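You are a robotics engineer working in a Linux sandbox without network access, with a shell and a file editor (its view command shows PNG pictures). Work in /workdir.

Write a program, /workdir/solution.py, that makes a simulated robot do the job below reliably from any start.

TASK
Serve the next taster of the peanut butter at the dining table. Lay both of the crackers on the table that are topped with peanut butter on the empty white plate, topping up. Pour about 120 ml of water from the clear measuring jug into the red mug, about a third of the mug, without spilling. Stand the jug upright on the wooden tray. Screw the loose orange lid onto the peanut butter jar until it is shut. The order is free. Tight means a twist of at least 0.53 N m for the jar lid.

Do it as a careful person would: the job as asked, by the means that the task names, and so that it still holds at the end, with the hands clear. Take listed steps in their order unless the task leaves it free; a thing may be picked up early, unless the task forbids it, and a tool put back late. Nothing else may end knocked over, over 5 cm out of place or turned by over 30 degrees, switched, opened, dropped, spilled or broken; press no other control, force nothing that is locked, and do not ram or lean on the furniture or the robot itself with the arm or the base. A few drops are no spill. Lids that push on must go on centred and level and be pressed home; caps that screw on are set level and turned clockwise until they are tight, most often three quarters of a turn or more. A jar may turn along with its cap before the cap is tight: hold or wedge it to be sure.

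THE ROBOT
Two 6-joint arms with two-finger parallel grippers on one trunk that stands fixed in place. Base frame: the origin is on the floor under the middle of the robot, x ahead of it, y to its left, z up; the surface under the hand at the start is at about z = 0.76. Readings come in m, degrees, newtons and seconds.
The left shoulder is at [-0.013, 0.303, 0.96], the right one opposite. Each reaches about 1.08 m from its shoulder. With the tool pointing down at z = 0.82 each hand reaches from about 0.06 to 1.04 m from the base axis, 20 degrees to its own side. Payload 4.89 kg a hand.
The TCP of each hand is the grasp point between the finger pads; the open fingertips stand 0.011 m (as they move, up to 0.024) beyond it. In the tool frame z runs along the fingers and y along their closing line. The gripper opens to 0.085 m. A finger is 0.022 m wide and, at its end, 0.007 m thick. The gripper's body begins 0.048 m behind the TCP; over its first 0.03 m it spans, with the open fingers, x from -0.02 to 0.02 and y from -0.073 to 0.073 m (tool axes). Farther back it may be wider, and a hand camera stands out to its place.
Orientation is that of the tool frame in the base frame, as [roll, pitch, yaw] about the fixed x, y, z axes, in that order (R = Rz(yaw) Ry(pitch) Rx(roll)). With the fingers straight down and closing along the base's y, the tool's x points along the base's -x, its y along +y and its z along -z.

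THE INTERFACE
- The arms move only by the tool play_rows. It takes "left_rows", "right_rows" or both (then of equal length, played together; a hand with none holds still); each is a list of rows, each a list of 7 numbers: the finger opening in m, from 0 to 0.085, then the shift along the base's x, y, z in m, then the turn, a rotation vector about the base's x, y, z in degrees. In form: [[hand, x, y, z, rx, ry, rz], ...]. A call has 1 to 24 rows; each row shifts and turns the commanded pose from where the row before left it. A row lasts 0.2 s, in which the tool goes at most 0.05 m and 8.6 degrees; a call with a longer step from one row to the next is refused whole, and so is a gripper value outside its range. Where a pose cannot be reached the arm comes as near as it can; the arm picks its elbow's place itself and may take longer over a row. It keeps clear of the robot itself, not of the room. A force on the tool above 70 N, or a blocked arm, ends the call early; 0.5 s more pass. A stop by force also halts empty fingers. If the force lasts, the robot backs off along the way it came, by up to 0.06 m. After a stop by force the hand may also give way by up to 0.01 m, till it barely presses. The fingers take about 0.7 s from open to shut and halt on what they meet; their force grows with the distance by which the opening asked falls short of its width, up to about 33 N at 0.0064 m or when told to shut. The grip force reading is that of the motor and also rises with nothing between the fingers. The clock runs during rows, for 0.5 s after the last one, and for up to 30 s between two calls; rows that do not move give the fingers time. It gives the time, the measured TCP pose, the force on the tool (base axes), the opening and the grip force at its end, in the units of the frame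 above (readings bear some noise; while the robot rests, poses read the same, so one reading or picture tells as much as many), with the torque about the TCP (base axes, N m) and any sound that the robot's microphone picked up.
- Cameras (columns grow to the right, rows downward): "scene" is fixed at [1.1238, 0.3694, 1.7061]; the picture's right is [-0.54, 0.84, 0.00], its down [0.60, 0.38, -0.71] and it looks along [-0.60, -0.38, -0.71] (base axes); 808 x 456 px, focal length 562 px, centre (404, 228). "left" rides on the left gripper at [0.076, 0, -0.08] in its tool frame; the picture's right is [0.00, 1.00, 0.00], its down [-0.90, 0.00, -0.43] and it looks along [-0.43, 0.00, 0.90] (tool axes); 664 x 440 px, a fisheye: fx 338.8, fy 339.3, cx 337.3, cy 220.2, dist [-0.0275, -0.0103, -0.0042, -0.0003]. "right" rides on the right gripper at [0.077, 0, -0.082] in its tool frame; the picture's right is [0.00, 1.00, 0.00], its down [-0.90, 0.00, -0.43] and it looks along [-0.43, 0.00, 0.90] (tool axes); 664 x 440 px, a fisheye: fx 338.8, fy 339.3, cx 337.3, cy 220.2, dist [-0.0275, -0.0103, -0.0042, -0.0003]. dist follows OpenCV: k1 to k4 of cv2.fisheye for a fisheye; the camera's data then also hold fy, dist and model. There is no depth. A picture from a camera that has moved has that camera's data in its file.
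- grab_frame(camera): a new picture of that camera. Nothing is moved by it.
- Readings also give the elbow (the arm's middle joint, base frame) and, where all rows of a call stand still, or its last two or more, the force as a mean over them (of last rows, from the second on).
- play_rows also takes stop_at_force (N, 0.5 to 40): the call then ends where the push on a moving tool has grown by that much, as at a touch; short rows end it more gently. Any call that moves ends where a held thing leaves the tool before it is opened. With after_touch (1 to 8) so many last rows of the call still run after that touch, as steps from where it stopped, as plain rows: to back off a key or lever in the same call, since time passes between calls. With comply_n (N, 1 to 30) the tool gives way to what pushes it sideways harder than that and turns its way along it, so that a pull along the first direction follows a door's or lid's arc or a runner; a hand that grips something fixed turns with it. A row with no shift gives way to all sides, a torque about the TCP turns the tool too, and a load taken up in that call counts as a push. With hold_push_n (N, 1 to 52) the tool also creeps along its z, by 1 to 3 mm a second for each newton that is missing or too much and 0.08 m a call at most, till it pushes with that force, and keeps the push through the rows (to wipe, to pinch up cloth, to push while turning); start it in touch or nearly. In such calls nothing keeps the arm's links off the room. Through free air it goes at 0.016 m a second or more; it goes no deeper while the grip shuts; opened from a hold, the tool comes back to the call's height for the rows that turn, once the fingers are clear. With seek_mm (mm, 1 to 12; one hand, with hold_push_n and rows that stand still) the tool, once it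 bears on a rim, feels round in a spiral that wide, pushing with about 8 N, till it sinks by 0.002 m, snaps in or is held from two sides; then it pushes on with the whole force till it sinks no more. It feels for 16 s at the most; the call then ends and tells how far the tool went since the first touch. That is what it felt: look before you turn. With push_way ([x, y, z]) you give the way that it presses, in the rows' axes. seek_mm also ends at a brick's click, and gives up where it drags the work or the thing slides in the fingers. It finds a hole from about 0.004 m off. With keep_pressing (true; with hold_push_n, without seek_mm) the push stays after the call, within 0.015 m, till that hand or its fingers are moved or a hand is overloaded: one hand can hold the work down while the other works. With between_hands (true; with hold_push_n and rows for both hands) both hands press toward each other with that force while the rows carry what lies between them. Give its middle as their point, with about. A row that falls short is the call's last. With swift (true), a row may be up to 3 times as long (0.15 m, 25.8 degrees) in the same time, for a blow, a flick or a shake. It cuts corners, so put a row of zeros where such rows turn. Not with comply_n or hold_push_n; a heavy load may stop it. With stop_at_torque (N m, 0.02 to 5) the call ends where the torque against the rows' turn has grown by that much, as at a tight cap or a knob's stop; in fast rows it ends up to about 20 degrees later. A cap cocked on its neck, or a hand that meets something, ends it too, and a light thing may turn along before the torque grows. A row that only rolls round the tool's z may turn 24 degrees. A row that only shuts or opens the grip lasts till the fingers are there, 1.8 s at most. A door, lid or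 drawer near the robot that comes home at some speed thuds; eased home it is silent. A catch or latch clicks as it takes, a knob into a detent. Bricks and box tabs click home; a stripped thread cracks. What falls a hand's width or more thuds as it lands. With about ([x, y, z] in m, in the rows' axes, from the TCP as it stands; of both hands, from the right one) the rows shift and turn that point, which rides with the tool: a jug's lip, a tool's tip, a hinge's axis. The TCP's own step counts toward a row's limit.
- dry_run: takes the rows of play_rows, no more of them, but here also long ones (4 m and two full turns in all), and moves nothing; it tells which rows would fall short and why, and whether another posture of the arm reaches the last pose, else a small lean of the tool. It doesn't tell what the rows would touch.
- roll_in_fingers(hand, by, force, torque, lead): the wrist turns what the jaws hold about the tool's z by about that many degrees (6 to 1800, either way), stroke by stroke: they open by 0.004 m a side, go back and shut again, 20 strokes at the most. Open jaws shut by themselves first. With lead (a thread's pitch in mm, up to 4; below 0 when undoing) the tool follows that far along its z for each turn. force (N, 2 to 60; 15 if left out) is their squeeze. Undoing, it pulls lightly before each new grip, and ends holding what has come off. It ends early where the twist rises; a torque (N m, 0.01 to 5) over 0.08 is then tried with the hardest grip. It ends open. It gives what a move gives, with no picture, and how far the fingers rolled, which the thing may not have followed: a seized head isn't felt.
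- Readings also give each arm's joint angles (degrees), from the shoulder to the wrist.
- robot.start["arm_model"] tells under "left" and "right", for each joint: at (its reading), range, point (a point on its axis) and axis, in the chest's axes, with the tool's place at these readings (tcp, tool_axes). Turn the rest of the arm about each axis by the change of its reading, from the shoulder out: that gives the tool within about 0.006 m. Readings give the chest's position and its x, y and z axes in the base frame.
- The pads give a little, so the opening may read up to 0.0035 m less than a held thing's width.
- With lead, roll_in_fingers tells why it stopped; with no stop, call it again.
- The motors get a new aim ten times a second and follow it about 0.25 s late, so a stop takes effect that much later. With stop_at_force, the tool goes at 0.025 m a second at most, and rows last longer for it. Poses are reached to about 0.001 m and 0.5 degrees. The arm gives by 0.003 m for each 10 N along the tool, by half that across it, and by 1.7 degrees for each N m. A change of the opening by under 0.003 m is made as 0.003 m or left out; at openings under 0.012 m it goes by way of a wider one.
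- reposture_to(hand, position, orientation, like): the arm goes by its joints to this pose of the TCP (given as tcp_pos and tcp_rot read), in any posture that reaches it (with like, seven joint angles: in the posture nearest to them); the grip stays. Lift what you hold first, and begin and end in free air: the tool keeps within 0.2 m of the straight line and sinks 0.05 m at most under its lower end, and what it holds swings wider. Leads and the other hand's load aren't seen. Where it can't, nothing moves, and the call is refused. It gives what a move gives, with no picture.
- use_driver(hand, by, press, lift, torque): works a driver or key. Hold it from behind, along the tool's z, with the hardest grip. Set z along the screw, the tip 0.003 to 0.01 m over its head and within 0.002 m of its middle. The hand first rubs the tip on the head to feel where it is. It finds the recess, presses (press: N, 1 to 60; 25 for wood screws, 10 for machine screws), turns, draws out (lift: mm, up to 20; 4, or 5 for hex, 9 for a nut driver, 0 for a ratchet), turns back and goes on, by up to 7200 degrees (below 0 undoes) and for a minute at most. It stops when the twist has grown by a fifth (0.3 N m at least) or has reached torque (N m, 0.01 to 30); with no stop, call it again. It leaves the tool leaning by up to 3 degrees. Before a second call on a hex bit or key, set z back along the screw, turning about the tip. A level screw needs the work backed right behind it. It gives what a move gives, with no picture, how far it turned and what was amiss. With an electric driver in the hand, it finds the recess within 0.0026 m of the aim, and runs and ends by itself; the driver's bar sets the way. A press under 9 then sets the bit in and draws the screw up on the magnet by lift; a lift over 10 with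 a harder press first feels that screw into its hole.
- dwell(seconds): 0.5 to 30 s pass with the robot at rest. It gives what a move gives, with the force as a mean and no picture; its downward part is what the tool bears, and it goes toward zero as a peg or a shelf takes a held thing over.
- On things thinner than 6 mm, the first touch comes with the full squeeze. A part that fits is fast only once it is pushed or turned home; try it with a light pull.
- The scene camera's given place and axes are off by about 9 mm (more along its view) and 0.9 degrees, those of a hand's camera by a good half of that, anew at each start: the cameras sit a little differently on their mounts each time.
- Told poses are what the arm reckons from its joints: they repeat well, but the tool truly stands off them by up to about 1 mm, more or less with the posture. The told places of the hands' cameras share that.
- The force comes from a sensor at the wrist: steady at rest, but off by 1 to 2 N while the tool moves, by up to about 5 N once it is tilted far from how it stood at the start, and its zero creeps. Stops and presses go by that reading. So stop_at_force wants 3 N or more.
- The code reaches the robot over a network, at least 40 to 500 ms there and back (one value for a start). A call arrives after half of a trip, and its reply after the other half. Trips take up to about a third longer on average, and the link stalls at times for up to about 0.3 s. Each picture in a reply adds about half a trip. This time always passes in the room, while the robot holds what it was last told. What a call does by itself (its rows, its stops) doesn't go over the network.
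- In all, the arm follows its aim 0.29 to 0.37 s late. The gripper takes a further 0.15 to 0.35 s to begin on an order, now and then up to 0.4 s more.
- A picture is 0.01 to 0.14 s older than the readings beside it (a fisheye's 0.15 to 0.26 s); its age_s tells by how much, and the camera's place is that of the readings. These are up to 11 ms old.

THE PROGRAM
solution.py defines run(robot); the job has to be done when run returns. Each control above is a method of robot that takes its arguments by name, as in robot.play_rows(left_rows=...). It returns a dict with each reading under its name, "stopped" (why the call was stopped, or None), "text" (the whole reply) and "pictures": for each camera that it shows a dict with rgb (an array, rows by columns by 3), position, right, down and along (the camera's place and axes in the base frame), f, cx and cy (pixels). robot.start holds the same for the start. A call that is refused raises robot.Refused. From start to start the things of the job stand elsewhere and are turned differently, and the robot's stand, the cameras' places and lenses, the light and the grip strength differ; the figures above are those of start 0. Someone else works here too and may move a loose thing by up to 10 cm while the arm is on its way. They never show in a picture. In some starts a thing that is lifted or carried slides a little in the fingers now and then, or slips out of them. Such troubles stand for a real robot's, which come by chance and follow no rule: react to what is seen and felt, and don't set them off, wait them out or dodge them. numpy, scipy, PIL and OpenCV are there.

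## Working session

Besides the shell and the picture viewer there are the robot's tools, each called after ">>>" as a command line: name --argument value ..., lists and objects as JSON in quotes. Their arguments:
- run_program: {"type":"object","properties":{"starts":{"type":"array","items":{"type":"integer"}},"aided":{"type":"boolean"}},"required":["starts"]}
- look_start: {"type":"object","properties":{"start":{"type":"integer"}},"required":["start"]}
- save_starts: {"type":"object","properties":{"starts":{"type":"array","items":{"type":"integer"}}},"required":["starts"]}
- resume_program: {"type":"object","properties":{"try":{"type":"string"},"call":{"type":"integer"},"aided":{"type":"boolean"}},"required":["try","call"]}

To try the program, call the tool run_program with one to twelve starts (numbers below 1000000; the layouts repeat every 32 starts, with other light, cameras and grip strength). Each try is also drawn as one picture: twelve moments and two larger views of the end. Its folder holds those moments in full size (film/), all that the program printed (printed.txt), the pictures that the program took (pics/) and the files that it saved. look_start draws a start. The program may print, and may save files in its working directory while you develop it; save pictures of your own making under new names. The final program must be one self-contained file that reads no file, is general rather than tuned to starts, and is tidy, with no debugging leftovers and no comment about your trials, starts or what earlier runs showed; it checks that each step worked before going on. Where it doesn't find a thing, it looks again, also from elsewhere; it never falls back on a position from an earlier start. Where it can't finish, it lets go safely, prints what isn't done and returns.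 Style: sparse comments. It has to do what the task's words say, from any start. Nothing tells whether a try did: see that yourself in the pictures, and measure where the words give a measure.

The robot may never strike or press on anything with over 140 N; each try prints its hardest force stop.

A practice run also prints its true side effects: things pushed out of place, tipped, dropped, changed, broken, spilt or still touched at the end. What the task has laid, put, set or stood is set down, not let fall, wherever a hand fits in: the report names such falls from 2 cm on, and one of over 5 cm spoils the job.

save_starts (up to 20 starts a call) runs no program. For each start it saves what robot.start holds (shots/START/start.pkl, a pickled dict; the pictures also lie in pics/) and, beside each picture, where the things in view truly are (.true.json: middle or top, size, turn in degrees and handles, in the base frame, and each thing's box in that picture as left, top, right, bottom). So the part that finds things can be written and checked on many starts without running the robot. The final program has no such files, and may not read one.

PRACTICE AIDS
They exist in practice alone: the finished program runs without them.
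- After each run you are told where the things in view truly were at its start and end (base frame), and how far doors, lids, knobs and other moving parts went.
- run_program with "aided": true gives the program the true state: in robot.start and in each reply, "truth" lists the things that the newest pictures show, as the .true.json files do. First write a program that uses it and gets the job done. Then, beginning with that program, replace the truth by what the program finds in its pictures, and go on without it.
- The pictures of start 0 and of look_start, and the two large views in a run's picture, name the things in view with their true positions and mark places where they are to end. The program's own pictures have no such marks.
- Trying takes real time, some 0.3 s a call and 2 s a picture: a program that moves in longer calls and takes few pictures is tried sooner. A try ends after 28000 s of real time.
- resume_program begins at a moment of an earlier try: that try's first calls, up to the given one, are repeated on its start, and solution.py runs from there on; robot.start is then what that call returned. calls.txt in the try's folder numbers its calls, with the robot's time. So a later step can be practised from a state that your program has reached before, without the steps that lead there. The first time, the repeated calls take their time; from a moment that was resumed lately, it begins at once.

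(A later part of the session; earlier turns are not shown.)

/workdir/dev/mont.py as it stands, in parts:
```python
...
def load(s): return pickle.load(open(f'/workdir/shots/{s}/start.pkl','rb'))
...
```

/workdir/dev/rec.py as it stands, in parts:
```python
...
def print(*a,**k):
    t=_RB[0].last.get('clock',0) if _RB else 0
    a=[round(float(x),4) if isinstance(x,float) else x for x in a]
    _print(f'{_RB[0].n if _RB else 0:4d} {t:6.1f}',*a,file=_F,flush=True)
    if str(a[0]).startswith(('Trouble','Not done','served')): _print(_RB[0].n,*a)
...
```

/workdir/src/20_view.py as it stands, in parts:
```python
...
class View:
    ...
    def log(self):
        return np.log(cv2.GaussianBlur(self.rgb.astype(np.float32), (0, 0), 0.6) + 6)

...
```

```bash
cd /workdir; for s in 2 3; do echo == $s; grep -v "seek\|mount" runs/016_start$s/log.txt | cut -c1-130; done
```

```text
== 2
  42   75.3 update jug [ 0.3219 -0.2772] off 0.0026 rating 0.46 err [2.7 0.7] 0.4
  54   94.7 gauge jug 410.2884 0.0565 0.57 err [ 1.9 -0.3] -0.0
  58  102.8 update jug [ 0.3199 -0.2744] off 0.004 rating 0.41 err [0.6 3.5] -2.1
  62  113.1 took jug left yaw 147 lean 3 w 0.0488 h 0.1505
  68  130.9 update red mug [0.2859 0.0304] off 0.0019 rating 0.73 err [1.2 0.2] 
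  72  137.2 hold jug left [-1.6  0.   2.7] [-0.  -1.1 -0. ]
  73  139.0 stock 410.2884 tilt 60.4969 azimuth 85
  84  180.2 update tray [0.4443 0.3537] off 0.007 rating 0.38 err [6.3 0.7] -2.1 BIG
  86  185.3 feel jug True h 0.1329 foot 0.0105
  92  196.8 update red mug [0.2858 0.0299] off 0.0005 rating 0.68 err [ 1.1 -0.3] 
 104  216.1 gauge red mug 110.0625 0.0388 0.37 err [ 0.7 -0.3] 
 104  216.1 served 110.0625 0.0388 0.3729
 109  226.9 update jar [ 0.6204 -0.4474] off None rating 0.76 err [-0.6 -0.4] 
 112  230.2 update jar [ 0.616  -0.4483] off 0.0045 rating 0.68 err [-5.  -1.3] 
 115  233.6 update jar [ 0.616  -0.4483] off None rating 0.68 err [-5.  -1.3] 
 118  236.9 update jar [ 0.6165 -0.4482] off 0.0005 rating 0.68 err [-4.5 -1.2] 
 121  240.3 update jar [ 0.6182 -0.4491] off 0.002 rating 0.35 err [-2.8 -2.1] 
 125  251.2 took jar right yaw -150 lean 0 w 0.0716 h 0.0958
 128  259.3 feel jar True h 0.0661 foot 0.0001
 134  269.5 update cracker [ 0.5059 -0.282 ] off 0.0012 rating 0.53 err [-1.1  1. ] 1.0
 137  278.2 feel None True h 0.015 foot None
 140  283.8 took cracker right yaw 133 lean 0 w 0.0532 h 0.0499
 143  288.2 update plate [ 0.6179 -0.1304] off 0.0013 rating 0.31 err [-2.1 -0.4] 
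 145  292.0 feel cracker True h 0.0262 foot 0.0056
 149  297.0 update cracker [ 0.6557 -0.1296] off 0.0028 rating 0.51 err [0.7 1.4] -0.9
 153  302.9 update cracker [ 0.5043 -0.3834] off 0.001 rating 0.62 err [-1.7  0.6] -0.2
 156  311.5 feel None True h 0.0152 foot None
 159  317.6 took cracker right yaw -168 lean 0 w 0.0528 h 0.05
 162  321.9 update plate [ 0.6186 -0.1293] off 0.0014 rating 0.29 err [-1.4  0.7] 
 164  325.6 feel cracker True h 0.0264 foot 0.0058
 168  331.0 update cracker [ 0.5871 -0.1285] off 0.0016 rating 0.46 err [-0.9  0.5] 1.8
 172  337.3 update lid [ 0.5971 -0.3054] off 0.001 rating 0.75 err [-0.9  0.6] 
 176  348.5 took lid right yaw 120 lean 0 w 0.0728 h 0.0495
 181  361.0 hold lid right [-0.5  0.   2.1] [ 0.  -0.6  0. ]
 198  394.4 update jar [ 0.3844 -0.1506] off 0.004 rating 0.52 err [ 1.4 -2.6] 
 204  405.4 update jar [ 0.3847 -0.1482] off 0.0024 rating 0.71 err [ 1.7 -0.2] 
 206  406.6 hold lid left [0.4 0.  1.2] [ 0.  -0.1  0. ]
 211  413.4 feel lid True h 0.1169 foot 0.0972
 211  413.4 lid touch 0.0132
 212  417.6 lid sought 0.0001
 235  472.4   twist -0.09 248.3 0.0987
 237  474.4   twist 0.3 249.9 0.0987
 239  476.5   twist 0.26 251.5 0.0987
 241  478.5   twist 0.18 253.2 0.0987
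 243  480.5   twist 0.34 255.3 0.0987
 245  482.6   twist 0.44 256.6 0.0987
 247  484.6   twist 0.46 257.7 0.0987
 249  486.6   twist 0.59 258.8 0.0987
 251  488.7   twist 0.53 259.4 0.0987
 253  490.7   twist 0.49 260.6 0.0987
 255  492.7   twist 0.64 261.8 0.0988
 257  494.8   twist 0.35 262.5 0.0988
 259  496.8   twist 0.46 263.7 0.0988
 261  498.8   twist 0.43 264.8 0.0988
 263  500.9   twist 0.79 266.0 0.0987
 265  502.9   twist 0.8 266.7 0.0987
 267  504.9   twist 0.44 267.4 0.0987
 269  507.0   twist 0.6 268.5 0.0987
 271  509.0   twist 0.74 269.2 0.0987
 273  511.0   twist 0.58 269.9 0.0987
 275  513.1   twist 0.94 270.6 0.0987
 286  533.6 update jar [ 0.3823 -0.1468] off 0.0015 rating 0.45 err [-1.7  1.2] 
 290  544.8 took jar right yaw 150 lean 0 w 0.0724 h 0.1143
 293  552.5 feel jar True h 0.0851 foot 0.0001
 297  557.5 update jar [ 0.6178 -0.4486] off 0.0003 rating 0.73 err [-1.2  1.4] 
 298  560.1 end
== 3
  42   82.4 update jug [ 0.3739 -0.1409] off 0.0017 rating 0.55 err [-0.2  0.2] 0.7
  54  104.2 gauge jug 408.2133 0.0563 0.66 err [-1.2 -1.4] 1.5
  59  115.2 update jug [ 0.3731 -0.144 ] off 0.0015 rating 0.49 err [-1.  -2.8] -0.4
  63  126.9 took jug left yaw 172 lean 4 w 0.0487 h 0.1485
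  66  133.1 update red mug [0.3336 0.1684] off 0.0024 rating 0.73 err [-1.9  1.8] 
  70  140.1 hold jug left [ 6.9 -0.  10.9] [ 0.  -8.1 -0. ]
  71  142.5 stock 408.2133 tilt 60.5921 azimuth 85
  72  147.1 Trouble: the jug slipped out of the left hand
  78  157.0 update red mug [0.3349 0.1663] off 0.0025 rating 0.72 err [-0.6 -0.4] 
  90  178.4 gauge red mug None 0.058 0.05 err [-1.7 -0.6] 
  90  178.4 served None 0.058 0.0472
  94  187.4 update jug [0.3018 0.0106] off 0.0194 rating 0.47 err [-1.3 -3.4] 0.0
  97  190.9 update jug [0.3019 0.0104] off 0.0002 rating 0.42 err [-1.2 -3.5] 0.1
 101  202.2 took jug left yaw 176 lean 4 w 0.0487 h 0.1495
 106  215.0 update tray [0.3463 0.415 ] off 0.0027 rating 0.34 err [-2.7 -2. ] 1.3
 108  220.6 feel jug True h 0.1306 foot 0.0105
 114  232.2 update jar [ 0.6389 -0.5491] off 0.0015 rating 0.69 err [-0.1 -1.1] 
 118  243.9 took jar right yaw 120 lean 0 w 0.0708 h 0.0958
 121  253.1 feel jar True h 0.0662 foot 0.0002
 127  262.8 update cracker [ 0.4985 -0.4006] off 0.0025 rating 0.52 err [-0.5 -0.6] -0.1
 130  271.9 feel None True h 0.0161 foot None
 133  278.6 took cracker right yaw 133 lean 0 w 0.0529 h 0.0513
 136  284.6 update plate [ 0.6193 -0.0795] off 0.0017 rating 0.3 err [-0.7  0.5] 
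 138  288.8 feel cracker True h 0.0293 foot 0.0087
 142  294.3 update cracker [ 0.6534 -0.06  ] off 0.0039 rating 0.53 err [2.4 1. ] 0.5
 146  301.6 update cracker [ 0.5225 -0.4853] off 0.0011 rating 0.59 err [-0.5 -1.3] -0.6
 149  310.8 feel None True h 0.0162 foot None
 152  317.5 took cracker right yaw -171 lean 0 w 0.0532 h 0.0514
 155  323.1 update plate [ 0.6204 -0.08  ] off 0.0012 rating 0.25 err [ 0.4 -0. ] 
 157  327.3 feel cracker True h 0.0276 foot 0.007
 161  332.7 update cracker [ 0.5968 -0.0947] off 0.0033 rating 0.46 err [1.8 1.3] 0.2
 165  338.6 update lid [ 0.5983 -0.2566] off 0.0007 rating 0.76 err [-0.7 -0.6] 
 169  350.6 took lid right yaw -150 lean 0 w 0.0725 h 0.0493
 174  364.8 hold lid right [-3.1  0.   2.9] [ 0.  -0.8  0. ]
 191  401.5 update jar [ 0.4192 -0.1505] off 0.0021 rating 0.55 err [-0.8 -1.5] 
 197  413.3 update jar [ 0.4201 -0.1491] off 0.0017 rating 0.71 err [ 1.1 -0.1] 
 199  415.0 hold lid left [-2.   0.   5.9] [0.  0.9 0. ]
 204  423.9 feel lid True h 0.1071 foot 0.0827
 204  423.9 lid touch -0.0013
 227  482.4   twist -0.27 246.8 0.1002
 229  484.7   twist 0.26 248.3 0.1002
 231  487.0   twist 0.29 249.9 0.1002
 233  489.6   twist 0.37 251.7 0.1001
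 235  492.0   twist 0.37 253.0 0.1001
 237  494.3   twist 0.42 254.3 0.1001
 239  496.7   twist 0.45 255.4 0.1001
 241  499.0   twist 0.5 256.9 0.1001
 243  501.4   twist 0.51 257.9 0.1001
 245  503.7   twist 0.53 258.9 0.1001
 247  506.1   twist 0.49 259.8 0.1001
 249  508.4   twist 0.5 261.0 0.1002
 251  510.8   twist 0.47 262.1 0.1002
 253  513.1   twist 0.44 263.2 0.1003
 255  515.4   twist 0.51 264.5 0.1002
 257  517.8   twist 0.6 265.3 0.1002
 259  520.1   twist 0.49 266.0 0.1002
 261  522.4   twist 0.45 267.0 0.1001
 263  524.7   twist 0.43 268.2 0.1004
 265  527.0   twist 0.69 269.3 0.1004
 267  529.4   twist 0.61 270.2 0.1004
 269  531.7   twist 0.52 270.6 0.1004
 271  534.0   twist 0.68 271.6 0.1004
 273  536.3   twist 0.73 272.3 0.1004
 275  538.7   twist 0.74 273.0 0.1004
 277  541.0   twist 0.67 273.6 0.1004
 279  543.3   twist 0.88 274.2 0.1004
 290  565.0 update jar [ 0.419 -0.148] off 0.002 rating 0.74 err [-0.  0.] 
 294  577.0 took jar right yaw 120 lean 0 w 0.0725 h 0.1141
 297  585.6 feel jar True h 0.0867 foot 0.0017
 301  591.3 update jar [ 0.638  -0.5481] off 0.0011 rating 0.77 err [-1.  -0.1] 
 302  594.6 end
```

```bash
cd /workdir; for s in 4 6 7; do echo == $s; grep -v "seek\|mount\|twist\|update [jlp][ail]" runs/016_start$s/log.txt | cut -c1-130; done; grep -h "stock\|served\|hold jug" runs/016_start5/log.txt
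```

```text
== 4
  42   76.7 update jug [ 0.3576 -0.2815] off 0.0011 rating 0.51 err [1.2 1.3] 0.9
  54   96.5 gauge jug 408.2133 0.0563 0.51 err [1.8 0.4] 0.5
  58  103.8 update jug [ 0.3557 -0.281 ] off 0.0029 rating 0.46 err [-0.7  1.9] 0.8
  62  114.2 took jug left yaw 107 lean 4 w 0.0488 h 0.1499
  66  123.0 update red mug [0.2883 0.064 ] off 0.0024 rating 0.76 err [-0.1  1.2] 
  70  129.5 hold jug left [-3.6  0.   5.1] [ 0.  -5.8  0. ]
  71  131.3 stock 408.2133 tilt 60.5921 azimuth 85
  82  171.7 update tray [0.3806 0.3301] off 0.0115 rating 0.33 err [11.6  3.1] 0.5 BIG
  84  176.5 feel jug True h 0.142 foot 0.0161
  89  183.9 update red mug [0.2879 0.0642] off 0.0004 rating 0.75 err [-0.5  1.4] 
 101  203.6 gauge red mug 145.6528 0.0488 0.42 err [-1.   1.5] 
 101  203.6 served 145.6528 0.0488 0.4173
 101  203.6 Not done: water: the mug holds about 146 ml
 110  225.5 took jar right yaw 150 lean 0 w 0.0708 h 0.0956
 113  234.3 feel jar True h 0.0669 foot 0.0009
 119  243.6 update cracker [ 0.4749 -0.1614] off 0.0004 rating 0.47 err [-1.1  1.6] 2.2
 122  252.3 feel None True h 0.0168 foot None
 124  255.6 Trouble: stopped in row 3 (right hand): the held thing left the tool; the commanded pose is now the measured one
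 131  265.2 update cracker [ 0.4756 -0.16  ] off 0.0016 rating 0.53 err [-0.4  3. ] 3.8
 134  273.8 feel None True h 0.0175 foot None
 136  277.3 Trouble: the cracker is not squarely between the fingers
 143  287.1 update cracker [ 0.4762 -0.1597] off 0.0007 rating 0.53 err [0.2 3.3] 3.5
 146  295.7 feel None True h 0.0173 foot None
 148  299.2 Trouble: the cracker is not squarely between the fingers
 155  308.8 update cracker [ 0.4758 -0.1597] off 0.0005 rating 0.55 err [-0.2  3.3] 3.9
 158  317.5 feel None True h 0.0173 foot None
 160  321.0 Trouble: the cracker is not squarely between the fingers
 163  326.6 Not done: crackers: the cracker is not squarely between the fingers
 171  342.6 took lid right yaw -150 lean 0 w 0.0724 h 0.0491
 176  356.3 hold lid right [-1.6  0.   0.4] [0.  1.5 0. ]
 201  402.9 hold lid left [-0.9  0.   2.5] [ 0.  -1.4  0. ]
 206  410.7 feel lid True h 0.1045 foot 0.0834
 206  410.7 lid touch -0.0006
 300  557.6 took jar right yaw 150 lean 0 w 0.072 h 0.1145
 303  565.9 feel jar True h 0.0886 foot 0.0036
 308  573.7 end
== 6
  42   72.8 update jug [ 0.3299 -0.2281] off 0.001 rating 0.51 err [-0.9 -0.8] -0.9
  54   91.6 gauge jug 412.365 0.0568 0.47 err [ 1.3 -1.5] 0.5
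  58   96.6 update jug [ 0.3324 -0.2274] off 0.0014 rating 0.42 err [ 1.6 -0.1] 0.8
  62  106.7 took jug left yaw 28 lean 3 w 0.0488 h 0.15
  68  124.2 update red mug [0.3226 0.0092] off 0.0017 rating 0.74 err [ 0.1 -1.1] 
  72  130.3 hold jug left [-1.3 -0.   3. ] [-0.  -0.2  0. ]
  73  132.1 stock 412.365 tilt 60.4016 azimuth 85
  85  174.3 update tray [0.4361 0.4242] off 0.0062 rating 0.38 err [2.1 5.2] 2.0
  87  179.3 feel jug True h 0.13 foot 0.0066
  92  186.9 update red mug [0.3212 0.0096] off 0.0015 rating 0.74 err [-1.3 -0.7] 
 104  205.6 gauge red mug 110.0625 0.0388 0.38 err [-1.6 -1.2] 
 104  205.6 served 110.0625 0.0388 0.3804
 113  227.9 took jar right yaw 150 lean 0 w 0.0721 h 0.096
 116  235.6 feel jar True h 0.0662 foot 0.0002
 122  244.8 update cracker [ 0.539  -0.2333] off 0.0012 rating 0.53 err [-0.  -0.3] -0.0
 125  253.2 feel None True h 0.0153 foot None
 128  259.4 took cracker right yaw 102 lean 0 w 0.0529 h 0.0502
 133  267.2 feel cracker True h 0.0268 foot 0.0062
 137  272.0 update cracker [ 0.6869 -0.053 ] off 0.0026 rating 0.5 err [-0.1 -3. ] 0.4
 141  278.4 update cracker [ 0.6036 -0.5072] off 0.001 rating 0.6 err [-0.4 -1.2] 0.3
 144  286.9 feel None True h 0.0154 foot None
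 146  289.9 Trouble: stopped in row 3 (right hand): the held thing left the tool; the commanded pose is now the measured one
 153  299.1 update cracker [ 0.4816 -0.6251] off 0.1697 rating 0.3 err [-122.4 -119.1] 2.3 BIG
 156  302.6 update cracker [ 0.4816 -0.6251] off None rating 0.3 err [-122.4 -119.1] 2.3 BIG
 159  306.1 update cracker [ 0.4454 -0.7345] off 0.1152 rating 0.27 err [-158.6 -228.5] 36.5 BIG
 159  306.1 Trouble: there is no way to take the cracker with the right hand
 161  309.5 Trouble: there is no way to take the cracker with the right hand
 163  312.7 Trouble: there is no way to take the cracker with the right hand
 165  315.8 Not done: crackers: there is no way to take the cracker with the right hand
 173  332.8 took lid right yaw 60 lean 0 w 0.0728 h 0.0498
 178  346.4 hold lid right [-0.9  0.   2.3] [ 0.  -0.1  0. ]
 203  391.9 hold lid left [-0.2  0.   2.9] [0.  1.4 0. ]
 208  399.6 feel lid True h 0.1047 foot 0.0833
 208  399.6 lid touch -0.0007
 268  506.9 took jar right yaw 150 lean 0 w 0.0728 h 0.1146
 271  514.4 feel jar True h 0.0852 foot 0.0002
 276  521.7 end
== 7
  42   73.5 update jug [ 0.3263 -0.1462] off 0.0018 rating 0.47 err [0.2 2. ] -1.2
  54   92.4 gauge jug 408.2133 0.0563 0.52 err [ 0.1 -0.9] 0.9
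  59  104.7 update jug [ 0.3288 -0.1482] off 0.0028 rating 0.45 err [2.8 0. ] -0.4
  63  114.6 took jug left yaw -94 lean 3 w 0.0488 h 0.1501
  69  129.2 update red mug [0.3439 0.132 ] off 0.0016 rating 0.74 err [ 0.2 -0.7] 
  73  135.3 hold jug left [ 2.1  0.  -2. ] [-0.  -2.1 -0. ]
  74  137.0 stock 408.2133 tilt 60.5921 azimuth 70
  85  175.7 update tray [0.4266 0.3706] off 0.0015 rating 0.31 err [ 0.6 -0.4] -0.4
  87  180.3 feel jug True h 0.133 foot 0.0154
  92  187.3 update red mug [0.3433 0.1315] off 0.0008 rating 0.73 err [-0.4 -1.2] 
 104  206.0 gauge red mug 97.8273 0.0353 0.4 err [-0.7 -1. ] 
 104  206.0 served 97.8273 0.0353 0.4012
 108  214.4 update jug [0.431  0.3918] off 0.0017 rating 0.29 err [0.4 2.9] -116.6
 111  225.4 Trouble: the jug is not squarely between the fingers
 117  233.6 update jug [0.431  0.3918] off None rating 0.29 err [ 20.  -13.2] -122.6 BIG
 120  236.8 update jug [0.4114 0.4026] off 0.0223 rating 0.49 err [ 0.4 -2.4] -0.0
 123  242.6 update jug [0.4122 0.4064] off 0.0038 rating 0.31 err [1.2 1.4] -111.4
 126  253.8 Trouble: the jug is not squarely between the fingers
 132  262.5 update jug [0.4122 0.4064] off None rating 0.31 err [23.  -8.6] -114.4 BIG
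 135  265.7 update jug [0.3904 0.4132] off 0.0228 rating 0.46 err [ 1.2 -1.8] -2.7
 138  271.3 update jug [0.3895 0.4179] off 0.0048 rating 0.3 err [0.3 2.9] 4.0
 142  281.7 took jug left yaw -173 lean 3 w 0.0485 h 0.1499
 147  292.5 update red mug [0.3439 0.1324] off 0.0012 rating 0.73 err [ 0.2 -0.3] 
 151  298.8 hold jug left [ 5.6 -0.  -4.5] [-0.  -8.6  0. ]
 152  300.7 stock 408.2133 tilt 61.5981 azimuth 70
 161  336.8 Trouble: the jug slipped out of the left hand
 167  345.1 update red mug [0.346  0.1284] off 0.0045 rating 0.6 err [ 2.  -4.3] 
 179  363.8 gauge red mug 158.3321 0.0523 0.39 err [-0.5 -0.5] 
 179  363.8 served 158.3321 0.0523 0.3941
 183  372.0 update jug [0.3837 0.2574] off None rating 0.3 err [92.5 34.5] 24.7 BIG
 186  375.6 update jug [0.3033 0.1534] off 0.1314 rating 0.29 err [ 12.1 -69.4] 175.6 BIG
 190  383.3 update jug [0.3033 0.1534] off None rating 0.29 err [ 12.1 -69.4] 175.6 BIG
 193  386.7 update jug [0.3033 0.1534] off None rating 0.29 err [ 12.1 -69.4] 175.6 BIG
 197  397.9 update jug [0.3033 0.1534] off None rating 0.29 err [ 12.1 -69.4] 175.6 BIG
 201  407.3 update jug [0.3033 0.1534] off None rating 0.29 err [ 12.1 -69.4] 175.6 BIG
 204  413.1 update jug [0.3033 0.1534] off None rating 0.29 err [ 12.1 -69.4] 175.6 BIG
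 204  413.1 Trouble: the jug is no longer to be seen
 206  417.7 Not done: water: the jug is no longer to be seen
 214  434.5 took jar right yaw -150 lean 0 w 0.0712 h 0.0958
 217  442.1 feel jar True h 0.0657 foot -0.0003
 223  450.6 update cracker [ 0.5676 -0.2078] off 0.0005 rating 0.53 err [1.6 0.2] 0.2
 226  458.9 feel None True h 0.0158 foot None
 229  464.1 took cracker right yaw -172 lean 0 w 0.0532 h 0.0513
 234  471.8 feel cracker True h 0.0275 foot 0.0069
 238  476.7 update cracker [ 0.7043 -0.0101] off 0.0036 rating 0.43 err [4.3 1.9] 0.2
 242  482.8 update cracker [ 0.6384 -0.4008] off 0.0015 rating 0.45 err [ 2.4 -0.8] -0.0
 245  491.1 feel None True h 0.0158 foot None
 248  497.1 took cracker right yaw 159 lean 1 w 0.0528 h 0.0512
 253  505.6 feel cracker True h 0.0269 foot 0.0063
 257  510.4 update cracker [ 0.6476 -0.0455] off 0.0034 rating 0.33 err [5.6 2.5] 1.0 BIG
 265  525.7 took lid right yaw -150 lean 0 w 0.0724 h 0.0498
 270  539.3 hold lid right [-0.6  0.   0.2] [0.  1.8 0. ]
 295  584.0 hold lid left [0.8 0.  0.9] [0.  0.2 0. ]
 300  591.6 feel lid True h 0.1024 foot 0.083
 300  591.6 lid touch -0.001
 364  701.0 took jar right yaw 150 lean 0 w 0.0724 h 0.1153
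 367  708.1 feel jar True h 0.0868 foot 0.0018
 372  715.8 end
  71  139.8 hold jug left [-5.1 -0.   4.9] [  0.  -10.6  -0. ]
  72  142.1 stock 408.2133 tilt 60.5921 azimuth 70
 102  215.3 served 136.667 0.0463 0.3937
```

```bash
cd /workdir; cat > dev/tr.py <<'E'
# tr.py rundir n0 n1 hand [truthname]: one line per call
import sys,pickle,numpy as np
d,n0,n1,h=sys.argv[1],int(sys.argv[2]),int(sys.argv[3]),sys.argv[4]; nm=sys.argv[5] if len(sys.argv)>5 else None
for e in pickle.load(open(d+'/log.pkl','rb'))['log']:
    if not n0<=e['n']<=n1: continue
    s=e['state']; st='>'.join(x for x in e['stack'] if x not in('attempt','do','play','sweep','call','g','move','wait'))[-26:]
    if 'pic' in e: print(e['n'],'pic',[(t['centre'],t['yaw'],t.get('tilt')) for t in e['truth'] or [] if t['name']==nm]); continue
    extra={k:v for k,v in s.items() if 'sound' in k or 'heard' in k}
    print(e['n'],round(s['clock'],1),st,s[h+'_tcp_pos'],s[h+'_tcp_rot'],'w',s[h+'_grip_width'],'g',s[h+'_grasp_force'],'F',s[h+'_force'],'M',s[h+'_moment'],(s.get('stopped') or '')[:70],extra or '')
E
python3 dev/tr.py runs/016_start3 59 76 left 'measuring jug'; python3 dev/tr.py runs/016_start7 62 90 left 'measuring jug';  python3 dev/tr.py runs/016_start7 140 164 left 'measuring jug'; sed -n '72,74p' runs/016_start3/calls.txt | cut -c1-400; ls runs/016_start3/film
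```

```text
59 pic [([0.372, -0.156, 0.832], -98.0, 0)]
60 117.4 take_jug>take>go [0.3608, -0.2268, 0.9608] [176.6, 0.0, 171.7] w 0.0703 g 0.0 F [0.3, 1.1, 1.1] M [-0.17, 0.04, 0.0]  
61 121.9 take_jug>take>approach [0.3614, -0.222, 0.8791] [176.6, -0.1, 171.7] w 0.0703 g 0.0 F [-0.3, 0.4, 1.0] M [-0.07, -0.05, 0.0]  
62 124.6 take_jug>take>grip [0.3618, -0.2217, 0.8795] [176.7, -0.2, 171.7] w 0.0487 g 29.5 F [0.1, 1.9, 0.9] M [-0.23, -0.03, 0.0]  
63 126.9 take_jug>take [0.3619, -0.2228, 0.9085] [176.1, -0.1, 171.8] w 0.0487 g 29.8 F [-0.6, 0.7, -5.9] M [-0.51, -0.03, 0.0]  
64 131.8 pour>settle>go [0.3953, -0.0048, 0.9898] [176.7, -0.1, 174.7] w 0.0465 g 30.0 F [0.0, 0.2, -5.2] M [-0.44, 0.04, 0.01]  
65 133.1 pour>settle>confirm>look [0.3953, -0.0048, 0.9898] [176.7, -0.1, 174.7] w 0.0465 g 30.1 F [0.0, 0.1, -5.4] M [-0.43, 0.05, 0.02]  
66 pic [([0.401, 0.058, 0.92], -94.0, 1)]
67 136.3 pour>go [0.3124, -0.0667, 0.9849] [176.6, -0.1, 174.7] w 0.0465 g 30.0 F [0.2, 0.8, -5.0] M [-0.56, 0.06, 0.02]  
68 138.8 pour>go [0.3128, -0.0659, 0.9203] [176.3, 0.2, 175.2] w 0.0465 g 29.9 F [-0.4, 0.6, -4.6] M [-0.52, -0.02, 0.02]  
69 140.1 pour>check_hold>look [0.3128, -0.0659, 0.9203] [176.3, 0.2, 175.2] w 0.0465 g 29.9 F [-0.3, 1.0, -4.7] M [-0.57, 0.0, 0.02]  
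70 pic [([0.319, -0.002, 0.851], -93.0, 1)]
71 142.5 pour [0.321, -0.0673, 0.93] [176.7, -8.1, 175.5] w 0.0465 g 30.4 F [0.3, 0.7, -5.4] M [-0.54, 0.01, 0.04]  
72 147.1 pour>tip [0.3324, 0.0454, 0.9863] [-136.9, -5.9, 169.7] w 0.0361 g 0.2 F [-0.3, -0.2, 0.8] M [0.1, -0.08, 0.07] stopped in row 19 (left hand): the held thing left the tool; the comma 
73 149.5 over>withdraw>release>grip [0.3324, 0.0454, 0.9862] [-136.9, -5.9, 169.7] w 0.07 g 0.0 F [-0.2, 0.5, 0.8] M [0.04, -0.06, 0.08]  
74 151.4 recover>withdraw [0.3384, 0.0648, 1.0079] [-136.9, -5.9, 169.7] w 0.07 g 0.0 F [-0.2, 0.6, 0.7] M [0.03, -0.08, 0.06]  
75 152.9 recover>withdraw [0.3383, 0.0648, 1.0181] [-136.9, -5.9, 169.7] w 0.07 g 0.0 F [0.0, 0.2, 0.8] M [0.06, -0.04, 0.03]  
76 155.7 easure_mug>gauge>settle>go [0.3335, 0.1682, 0.9849] [180.0, 0.1, -170.1] w 0.07 g 0.1 F [-0.4, 0.0, 0.9] M [0.0, -0.05, 0.02]  
62 112.5 take_jug>take>grip [0.4076, -0.1525, 0.88] [176.8, -0.3, -93.4] w 0.0488 g 31.5 F [-2.0, 0.2, 0.7] M [-0.1, -0.16, 0.02]  
63 114.6 take_jug>take [0.4078, -0.1529, 0.9101] [177.0, -0.4, -93.5] w 0.0488 g 31.8 F [-0.4, 0.0, -5.4] M [-0.02, -0.48, 0.01]  
64 116.5 pour>settle>go [0.4082, -0.1523, 0.9699] [177.0, -0.4, -93.5] w 0.0488 g 31.6 F [-0.6, 0.2, -5.6] M [-0.04, -0.5, 0.01]  
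65 120.4 pour>settle>go [0.3912, -0.1178, 0.9767] [177.6, -0.3, -128.8] w 0.0488 g 31.0 F [-0.4, -0.2, -5.1] M [-0.21, -0.38, 0.0]  
66 124.3 pour>settle>go [0.3745, -0.0833, 0.9843] [177.5, 0.6, -164.2] w 0.0488 g 31.8 F [-0.3, 0.0, -5.2] M [-0.38, -0.14, 0.02]  
67 128.2 pour>settle>go [0.3573, -0.0478, 0.9912] [176.1, 0.0, 160.2] w 0.0488 g 31.8 F [0.2, -0.3, -5.4] M [-0.35, 0.16, 0.02]  
68 129.2 pour>settle>confirm>look [0.3572, -0.0477, 0.9911] [176.0, 0.0, 160.2] w 0.0488 g 31.7 F [0.3, -0.1, -5.4] M [-0.38, 0.17, 0.02]  
69 pic [([0.379, 0.013, 0.946], -109.0, 3)]
70 132.0 pour>go [0.264, -0.0895, 0.9846] [176.7, 0.1, 159.7] w 0.0488 g 31.6 F [0.1, 0.2, -4.9] M [-0.4, 0.19, 0.01]  
71 134.2 pour>go [0.2629, -0.0894, 0.9205] [176.3, 0.3, 160.2] w 0.0488 g 31.5 F [-0.3, 0.1, -4.7] M [-0.4, 0.09, 0.02]  
72 135.3 pour>check_hold>look [0.2628, -0.0894, 0.9206] [176.3, 0.3, 160.2] w 0.0488 g 31.9 F [-0.2, 0.0, -4.6] M [-0.39, 0.12, 0.04]  
73 pic [([0.285, -0.029, 0.875], -109.0, 2)]
74 137.0 pour [0.2653, -0.0895, 0.9175] [176.8, -2.2, 160.2] w 0.0488 g 31.4 F [-0.1, 0.0, -4.9] M [-0.4, 0.12, 0.02]  
75 141.5 pour>tip [0.3011, 0.0087, 0.977] [-137.5, -1.8, 158.7] w 0.0488 g 31.4 F [-2.6, 0.2, -4.5] M [-0.02, -0.31, 0.23]  
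76 143.8 pour>tip [0.311, 0.0343, 1.003] [-122.6, -0.8, 158.3] w 0.0488 g 30.8 F [-3.3, 0.7, -4.2] M [-0.01, -0.31, 0.39]  
77 156.3 pour [0.311, 0.0345, 1.0029] [-122.5, -0.8, 158.3] w 0.0488 g 31.2 F [-3.4, 0.4, -3.6] M [0.05, -0.3, 0.39]  
78 158.6 pour>tip [0.3008, 0.0085, 0.9773] [-137.0, -1.6, 158.4] w 0.0488 g 31.6 F [-2.4, 0.4, -3.2] M [0.0, -0.29, 0.23]  
79 160.2 pour [0.3009, 0.0085, 0.9773] [-137.0, -1.6, 158.4] w 0.0488 g 31.6 F [-2.5, 0.6, -3.1] M [-0.01, -0.29, 0.24]  
80 164.7 pour>tip [0.2657, -0.0904, 0.9177] [176.5, -2.3, 160.2] w 0.0485 g 29.9 F [0.1, 0.0, -3.9] M [-0.35, 0.14, 0.02]  
81 166.9 stand_jug>settle>go [0.265, -0.0901, 0.9824] [176.6, -2.3, 160.2] w 0.0485 g 30.1 F [0.1, 0.0, -5.2] M [-0.3, 0.12, 0.02]  
82 170.8 stand_jug>settle>go [0.3417, 0.1115, 0.9902] [176.1, -1.9, 164.9] w 0.0485 g 30.2 F [-0.2, 0.0, -4.3] M [-0.32, 0.05, 0.02]  
83 174.6 stand_jug>settle>go [0.4189, 0.3133, 0.9966] [176.2, -1.9, 169.8] w 0.0485 g 29.6 F [0.1, 0.0, -4.6] M [-0.33, 0.06, 0.03]  
84 175.7 nd_jug>settle>confirm>look [0.4188, 0.3132, 0.9965] [176.2, -1.9, 169.8] w 0.0485 g 29.8 F [0.0, -0.1, -4.7] M [-0.31, 0.05, 0.04]  
85 pic [([0.43, 0.376, 0.946], -97.0, 1)]
86 178.8 stand_jug>set_down>go [0.4184, 0.3123, 0.9016] [176.4, -2.2, 170.2] w 0.0485 g 30.4 F [-0.3, 0.3, -4.5] M [-0.37, 0.01, 0.03]  
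87 180.3 stand_jug>set_down>feel [0.4185, 0.312, 0.893] [176.3, -2.2, 170.3] w 0.0485 g 30.2 F [-0.6, 0.2, -2.1] M [-0.28, -0.04, 0.03] stopped in row 5 (left hand): the force on the tool changed by as much 
88 182.2 _jug>set_down>release>grip [0.4184, 0.3122, 0.8933] [176.6, -2.1, 170.3] w 0.0699 g 0.0 F [-0.3, 0.0, 0.4] M [0.01, -0.03, 0.03]  
89 184.1 stand_jug>set_down [0.4203, 0.3073, 0.9731] [176.6, -2.0, 170.4] w 0.0699 g 0.1 F [0.2, 0.6, -0.2] M [-0.07, 0.03, 0.02]  
90 186.2 easure_mug>gauge>settle>go [0.3431, 0.1318, 0.9851] [179.9, 0.1, -170.2] w 0.0699 g 0.2 F [-0.1, 0.5, 0.1] M [-0.05, -0.01, 0.03]  
140 277.1 take_jug>take>approach [0.399, 0.3388, 0.8801] [176.5, 0.0, -173.0] w 0.0705 g 0.1 F [-0.2, -0.1, 0.1] M [0.04, -0.02, 0.02]  
141 279.6 take_jug>take>grip [0.3992, 0.3388, 0.8803] [177.0, -0.2, -173.1] w 0.0485 g 31.8 F [1.0, 0.0, 0.1] M [-0.2, -0.05, 0.0]  
142 281.7 take_jug>take [0.3985, 0.3388, 0.9099] [176.7, -0.3, -173.0] w 0.0485 g 31.5 F [0.0, 0.1, -5.0] M [-0.34, -0.03, 0.02]  
143 283.9 pour>settle>go [0.3988, 0.3383, 0.985] [176.7, -0.3, -173.0] w 0.0485 g 31.5 F [0.0, 0.1, -5.0] M [-0.33, -0.05, 0.01]  
144 287.7 pour>settle>go [0.3779, 0.1453, 0.9874] [176.5, 0.0, 173.8] w 0.0481 g 29.5 F [0.0, 0.3, -4.7] M [-0.37, 0.05, 0.03]  
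145 291.4 pour>settle>go [0.3564, -0.0489, 0.9896] [176.4, 0.1, 159.9] w 0.0481 g 29.3 F [0.0, 0.1, -4.5] M [-0.33, 0.14, 0.04]  
146 292.5 pour>settle>confirm>look [0.3566, -0.0488, 0.9904] [176.4, 0.1, 159.9] w 0.0481 g 29.4 F [0.1, -0.1, -4.2] M [-0.3, 0.14, 0.02]  
147 pic [([0.377, 0.011, 0.95], -116.0, 2)]
148 295.2 pour>go [0.2641, -0.089, 0.9848] [176.4, 0.1, 159.9] w 0.0481 g 29.3 F [0.5, 0.0, -4.8] M [-0.3, 0.19, 0.02]  
149 297.5 pour>go [0.2637, -0.0887, 0.92] [176.7, -0.3, 160.4] w 0.0481 g 29.9 F [-0.4, 0.1, -4.4] M [-0.34, 0.07, 0.01]  
150 298.8 pour>check_hold>look [0.2637, -0.0887, 0.92] [176.7, -0.3, 160.4] w 0.0481 g 29.2 F [-0.3, 0.0, -4.4] M [-0.32, 0.07, 0.02]  
151 pic [([0.283, -0.029, 0.879], -116.0, 1)]
152 300.7 pour [0.2674, -0.0905, 0.9145] [176.3, -8.3, 160.5] w 0.0481 g 29.1 F [-0.7, 0.2, -4.3] M [-0.36, -0.02, 0.02]  
153 305.6 pour>tip [0.3069, 0.015, 0.9821] [-132.9, -5.9, 153.3] w 0.0471 g 26.6 F [-3.0, 0.3, -3.9] M [-0.06, -0.36, 0.27]  
154 307.7 pour>tip [0.3133, 0.0335, 1.0027] [-121.2, -4.4, 152.8] w 0.0471 g 26.3 F [-3.3, 0.4, -3.6] M [0.03, -0.34, 0.37]  
155 320.2 pour [0.3134, 0.0336, 1.0027] [-121.2, -4.4, 152.8] w 0.0471 g 26.5 F [-3.5, 0.3, -3.4] M [0.01, -0.33, 0.38]  
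156 322.3 pour>tip [0.3055, 0.0152, 0.9819] [-132.4, -5.7, 154.1] w 0.0471 g 26.8 F [-3.1, 0.9, -2.7] M [-0.04, -0.37, 0.32]  
157 323.9 pour [0.3055, 0.0152, 0.982] [-132.4, -5.7, 154.1] w 0.0471 g 26.2 F [-3.0, 0.6, -2.8] M [-0.01, -0.37, 0.29]  
158 328.7 pour>tip [0.2678, -0.0909, 0.9147] [176.5, -8.6, 160.4] w 0.0452 g 31.4 F [-0.2, 0.3, -3.6] M [-0.31, 0.03, 0.02]  
159 331.0 stand_jug>settle>go [0.2682, -0.0907, 0.9797] [176.3, -8.6, 160.4] w 0.0452 g 31.7 F [0.1, 0.3, -4.0] M [-0.33, 0.1, 0.02]  
160 334.9 stand_jug>settle>go [0.3449, 0.1105, 0.9864] [176.1, -8.6, 165.7] w 0.0452 g 31.2 F [-0.4, -0.1, -3.8] M [-0.27, -0.02, 0.02]  
161 336.8 stand_jug>settle>go [0.3705, 0.1795, 0.9892] [176.4, -8.7, 167.2] w 0.0 g 24.4 F [-0.5, 0.0, 0.1] M [0.02, -0.06, 0.01] stopped in row 6 (left hand): the held thing left the tool; the comman 
162 338.9 over>withdraw>release>grip [0.3704, 0.1794, 0.9892] [176.3, -8.8, 167.2] w 0.0699 g 0.1 F [-0.2, 0.1, 0.2] M [0.01, -0.04, 0.02]  
163 340.5 recover>withdraw [0.3743, 0.1768, 1.0193] [176.3, -8.8, 167.2] w 0.0705 g 0.1 F [-0.5, 0.4, 0.0] M [-0.03, -0.06, 0.01]  
164 341.8 recover>withdraw [0.3737, 0.1767, 1.0286] [176.3, -8.8, 167.2] w 0.0705 g 0.0 F [-0.7, 0.3, -0.1] M [-0.03, -0.09, 0.01]  
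72 147.1 s play_rows
73 149.5 s play_rows
74 151.4 s play_rows
00_0s.png
01_22s.png
02_50s.png
03_92s.png
04_117s.png
05_147s.png
06_187s.png
07_232s.png
08_294s.png
09_407s.png
10_504s.png
11_595s.png
```

```bash
cd /workdir; python3 dev/tr.py runs/016_start4 119 137 right 'topped cracker'; python3 dev/tr.py runs/016_start6 125 128 right 'topped cracker'; python3 dev/tr.py runs/016_start6 143 148 right 'topped cracker'; python3 dev/tr.py runs/016_start5 108 113 right 'peanut butter jar';python3 dev/tr.py runs/015_start0 124 128 right 'peanut butter jar'; python3 - <<'E'
import pickle,glob
for d in sorted(glob.glob('runs/01[56]_start*')):
    L=pickle.load(open(d+'/log.pkl','rb'))['log']
    print(d[-6:],[(e['n'],e['state']['right_grip_width'],e['state']['right_grasp_force']) for e in L if 'lay' in e['stack'] and 'grip' in e['stack'] and 'take' in e['stack'] and e['state']['right_grip_width']<.06], [(e['state']['right_grip_width'],e['state']['right_grasp_force']) for e in L if 'hold_jar' in e['stack'] and 'grip' in e['stack']][-1:])
print(L[5]['state'].keys())
E
```

```text
119 pic [([0.476, -0.163, 0.762], 3.0, 0), ([0.525, -0.423, 0.762], 170.0, 0)]
120 245.5 lay>take>go [0.4897, -0.1605, 0.8808] [-179.8, -10.1, -175.1] w 0.0724 g 0.1 F [0.0, -0.4, 0.3] M [0.04, 0.0, 0.02]  
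121 250.3 lay>take>approach [0.4725, -0.1617, 0.7911] [-179.9, -9.9, -174.7] w 0.0724 g 0.0 F [0.8, -0.4, 0.6] M [0.04, 0.1, 0.02]  
122 252.3 lay>take>feel [0.473, -0.161, 0.7768] [-179.9, -9.9, -174.7] w 0.0724 g 0.8 F [0.5, 0.0, 1.0] M [0.0, 0.02, 0.03] stopped in row 7 (right hand): the force on the tool changed by as muc 
123 253.8 lay>take [0.4718, -0.1613, 0.7818] [-179.9, -9.9, -174.7] w 0.0724 g 0.0 F [0.1, -0.5, 0.0] M [0.07, 0.03, 0.02]  
124 255.6 lay>take>grip [0.4719, -0.1614, 0.7826] [-179.9, -9.9, -174.7] w 0.0484 g 0.2 F [0.2, 0.1, -0.1] M [-0.04, 0.07, 0.06] stopped in row 3 (right hand): the held thing left the tool; the comma {'heard': 'crash'}
125 257.3 over>withdraw>release>grip [0.4719, -0.1614, 0.7827] [-179.9, -9.9, -174.7] w 0.0704 g 0.1 F [0.1, 0.3, 0.1] M [-0.06, 0.03, 0.07]  
126 259.1 recover>withdraw [0.4766, -0.1608, 0.8124] [-179.9, -9.8, -174.7] w 0.0704 g 0.1 F [0.3, -0.3, -0.2] M [0.02, 0.06, 0.01]  
127 261.2 recover>withdraw [0.4765, -0.1607, 0.9224] [-179.9, -9.8, -174.7] w 0.0704 g 0.1 F [-0.3, 0.0, -0.4] M [0.0, -0.03, 0.02]  
128 262.6 lay>take>grip [0.4764, -0.1607, 0.9221] [-179.9, -9.9, -174.7] w 0.0704 g 0.0 F [0.3, 0.0, -0.1] M [-0.02, 0.05, 0.02]  
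129 264.1 lay>take>settle>go [0.49, -0.1599, 0.8813] [-179.9, -9.9, -174.7] w 0.0704 g 0.0 F [-0.2, 0.1, 0.8] M [-0.02, -0.03, 0.04]  
130 265.2 y>take>settle>confirm>look [0.4899, -0.1599, 0.8814] [-179.9, -9.9, -174.7] w 0.0704 g 0.1 F [-0.1, -0.1, 0.8] M [0.0, -0.02, 0.04]  
131 pic [([-3.353, -6.549, -59.998], 6.0, 2), ([0.525, -0.423, 0.762], 170.0, 0)]
132 267.1 lay>take>go [0.4906, -0.159, 0.8804] [179.7, -10.0, -173.1] w 0.0704 g 0.0 F [0.2, -0.4, 1.1] M [0.05, 0.04, 0.02]  
133 271.9 lay>take>approach [0.4725, -0.1597, 0.7898] [-179.7, -10.0, -173.2] w 0.0704 g 0.1 F [0.2, -0.2, 0.6] M [0.01, 0.03, 0.03]  
134 273.8 lay>take>feel [0.473, -0.1598, 0.7775] [-179.8, -9.9, -173.1] w 0.0708 g 0.1 F [0.4, -0.5, 1.0] M [0.06, 0.02, 0.02] stopped in row 6 (right hand): the force on the tool changed by as muc 
135 275.3 lay>take [0.4729, -0.1597, 0.7823] [-179.7, -9.9, -173.2] w 0.0704 g 0.0 F [0.3, 0.4, -0.6] M [-0.07, 0.05, 0.05]  
136 277.3 lay>take>grip [0.473, -0.1598, 0.7824] [179.8, -10.1, -173.6] w 0.0484 g 0.0 F [0.2, 0.2, -0.4] M [-0.06, 0.05, 0.05]  
137 279.2 over>withdraw>release>grip [0.473, -0.1598, 0.7824] [179.8, -10.1, -173.6] w 0.0704 g 0.2 F [0.3, 0.0, -0.4] M [-0.02, 0.06, 0.04]  
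125 253.2 lay>take>feel [0.5389, -0.2333, 0.7753] [180.0, 0.0, 102.3] w 0.0724 g 0.0 F [0.4, 0.1, 0.4] M [-0.02, 0.01, 0.03] stopped in row 7 (right hand): the force on the tool changed by as muc 
126 254.7 lay>take [0.5387, -0.2334, 0.7807] [-180.0, -0.1, 101.8] w 0.0724 g 0.1 F [0.0, 0.0, -0.7] M [0.0, 0.01, 0.02]  
127 257.2 lay>take>grip [0.5387, -0.2333, 0.7808] [-180.0, -0.1, 101.8] w 0.0529 g 20.3 F [0.0, -0.1, -0.6] M [0.02, 0.01, 0.03]  
128 259.4 lay>take [0.5389, -0.2335, 0.8102] [-180.0, -0.1, 101.8] w 0.0529 g 20.4 F [0.3, -0.2, -0.8] M [0.03, 0.03, 0.02]  
143 284.9 lay>take>approach [0.6035, -0.5074, 0.7887] [-180.0, -0.4, 45.6] w 0.0721 g 0.0 F [0.2, -0.2, -0.1] M [0.02, 0.03, 0.04]  
144 286.9 lay>take>feel [0.6039, -0.5076, 0.7754] [-180.0, -0.3, 45.6] w 0.0721 g 0.1 F [0.5, -0.4, 0.6] M [0.04, 0.05, 0.04] stopped in row 7 (right hand): the force on the tool changed by as muc 
145 288.4 lay>take [0.6034, -0.507, 0.7807] [180.0, -0.4, 45.1] w 0.0721 g 0.1 F [-0.1, -0.1, -0.3] M [0.0, 0.0, 0.03]  
146 289.9 lay>take>grip [0.6034, -0.507, 0.7811] [-179.9, 0.1, 45.1] w 0.0473 g 0.1 F [-0.9, 0.0, 2.4] M [-0.08, -0.03, -0.01] stopped in row 3 (right hand): the held thing left the tool; the comma {'heard': 'crash'}
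147 291.6 over>withdraw>release>grip [0.6034, -0.507, 0.7811] [-179.9, 0.1, 45.1] w 0.0704 g 0.1 F [0.1, 0.2, -0.3] M [-0.03, 0.02, 0.05]  
148 293.3 recover>withdraw [0.6031, -0.5068, 0.8114] [-179.9, 0.1, 45.1] w 0.0704 g 0.0 F [0.1, 0.1, -1.4] M [-0.02, 0.01, 0.01]  
108 229.5 bring_jar>take>go [0.8866, -0.1978, 0.9262] [179.9, 0.1, -120.2] w 0.0851 g 0.0 F [0.3, -0.3, -0.2] M [0.02, 0.04, 0.01]  
109 234.8 bring_jar>take>approach [0.886, -0.1981, 0.8262] [-179.7, -0.2, -119.7] w 0.0851 g 0.1 F [0.5, -0.3, 0.2] M [0.02, 0.07, 0.01]  
110 237.2 bring_jar>take>grip [0.8858, -0.1979, 0.8262] [-179.7, -0.2, -119.7] w 0.0703 g 24.1 F [0.2, -0.1, 0.3] M [0.01, 0.02, 0.0]  
111 240.1 bring_jar>take [0.8862, -0.198, 0.8564] [-179.8, -0.2, -119.7] w 0.0669 g 23.7 F [0.5, -0.2, -3.6] M [0.02, 0.06, 0.0]  
112 245.7 bring_jar>set_down>go [0.4196, -0.1494, 0.858] [-179.7, 0.2, -119.7] w 0.0631 g 24.0 F [2.2, -0.7, 2.7] M [0.13, -0.02, -0.04]  
113 248.0 over>withdraw>release>grip [0.4194, -0.1494, 0.858] [-179.8, 0.1, -119.7] w 0.0783 g 0.2 F [0.7, -0.3, -0.7] M [0.03, 0.09, 0.0]  
124 258.4 bring_jar>take>go [0.7777, -0.4532, 0.926] [179.7, 0.0, -150.3] w 0.0851 g 0.1 F [0.4, -0.5, 0.6] M [0.07, 0.06, 0.0]  
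125 263.5 bring_jar>take>approach [0.7783, -0.4538, 0.8256] [-179.9, -0.1, -149.8] w 0.0851 g 0.0 F [0.0, 0.2, 1.5] M [-0.02, 0.01, 0.03]  
126 265.4 bring_jar>take>grip [0.7782, -0.4537, 0.8258] [-179.9, -0.1, -149.8] w 0.0718 g 32.5 F [0.4, -0.3, 1.5] M [0.05, 0.07, 0.01]  
127 268.2 bring_jar>take [0.7783, -0.4538, 0.8574] [-179.8, 0.1, -149.9] w 0.0644 g 32.4 F [0.1, -0.5, 3.5] M [0.04, -0.01, -0.03]  
128 269.9 over>withdraw>release>grip [0.7784, -0.4542, 0.8562] [-179.8, 0.1, -149.9] w 0.0799 g 0.0 F [0.1, 0.4, 1.0] M [-0.04, 0.02, 0.0]  
start0 [(152, 0.0529, 19.1), (171, 0.0533, 18.7)] [(0.0699, 32.6)]
start1 [(129, 0.0532, 15.5), (148, 0.0532, 16.0)] [(0.0708, 39.5)]
start2 [(139, 0.0532, 17.3), (158, 0.0528, 16.8)] [(0.0705, 35.3)]
start3 [(132, 0.0529, 17.2), (151, 0.0532, 16.6)] [(0.0708, 29.4)]
start4 [(124, 0.0484, 0.2), (136, 0.0484, 0.0), (148, 0.0488, 0.1), (160, 0.0488, 0.0)] [(0.0708, 30.8)]
start5 [(136, 0.0528, 10.6), (155, 0.0528, 12.0)] [(0.0695, 23.6)]
start6 [(127, 0.0529, 20.3), (146, 0.0473, 0.1)] [(0.0695, 42.1)]
start7 [(228, 0.0532, 15.5), (247, 0.0528, 15.4)] [(0.0695, 32.1)]
dict_keys(['stopped', 'clock', 'left_tcp_pos', 'left_tcp_rot', 'left_force', 'left_mean force', 'left_moment', 'left_grip_width', 'left_grasp_force', 'left_joint angles', 'left_elbow', 'right_tcp_pos', 'right_tcp_rot', 'right_force', 'right_mean force', 'right_moment', 'right_grip_width', 'right_grasp_force', 'right_joint angles', 'right_elbow', 'chest position', 'chest axes'])
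```

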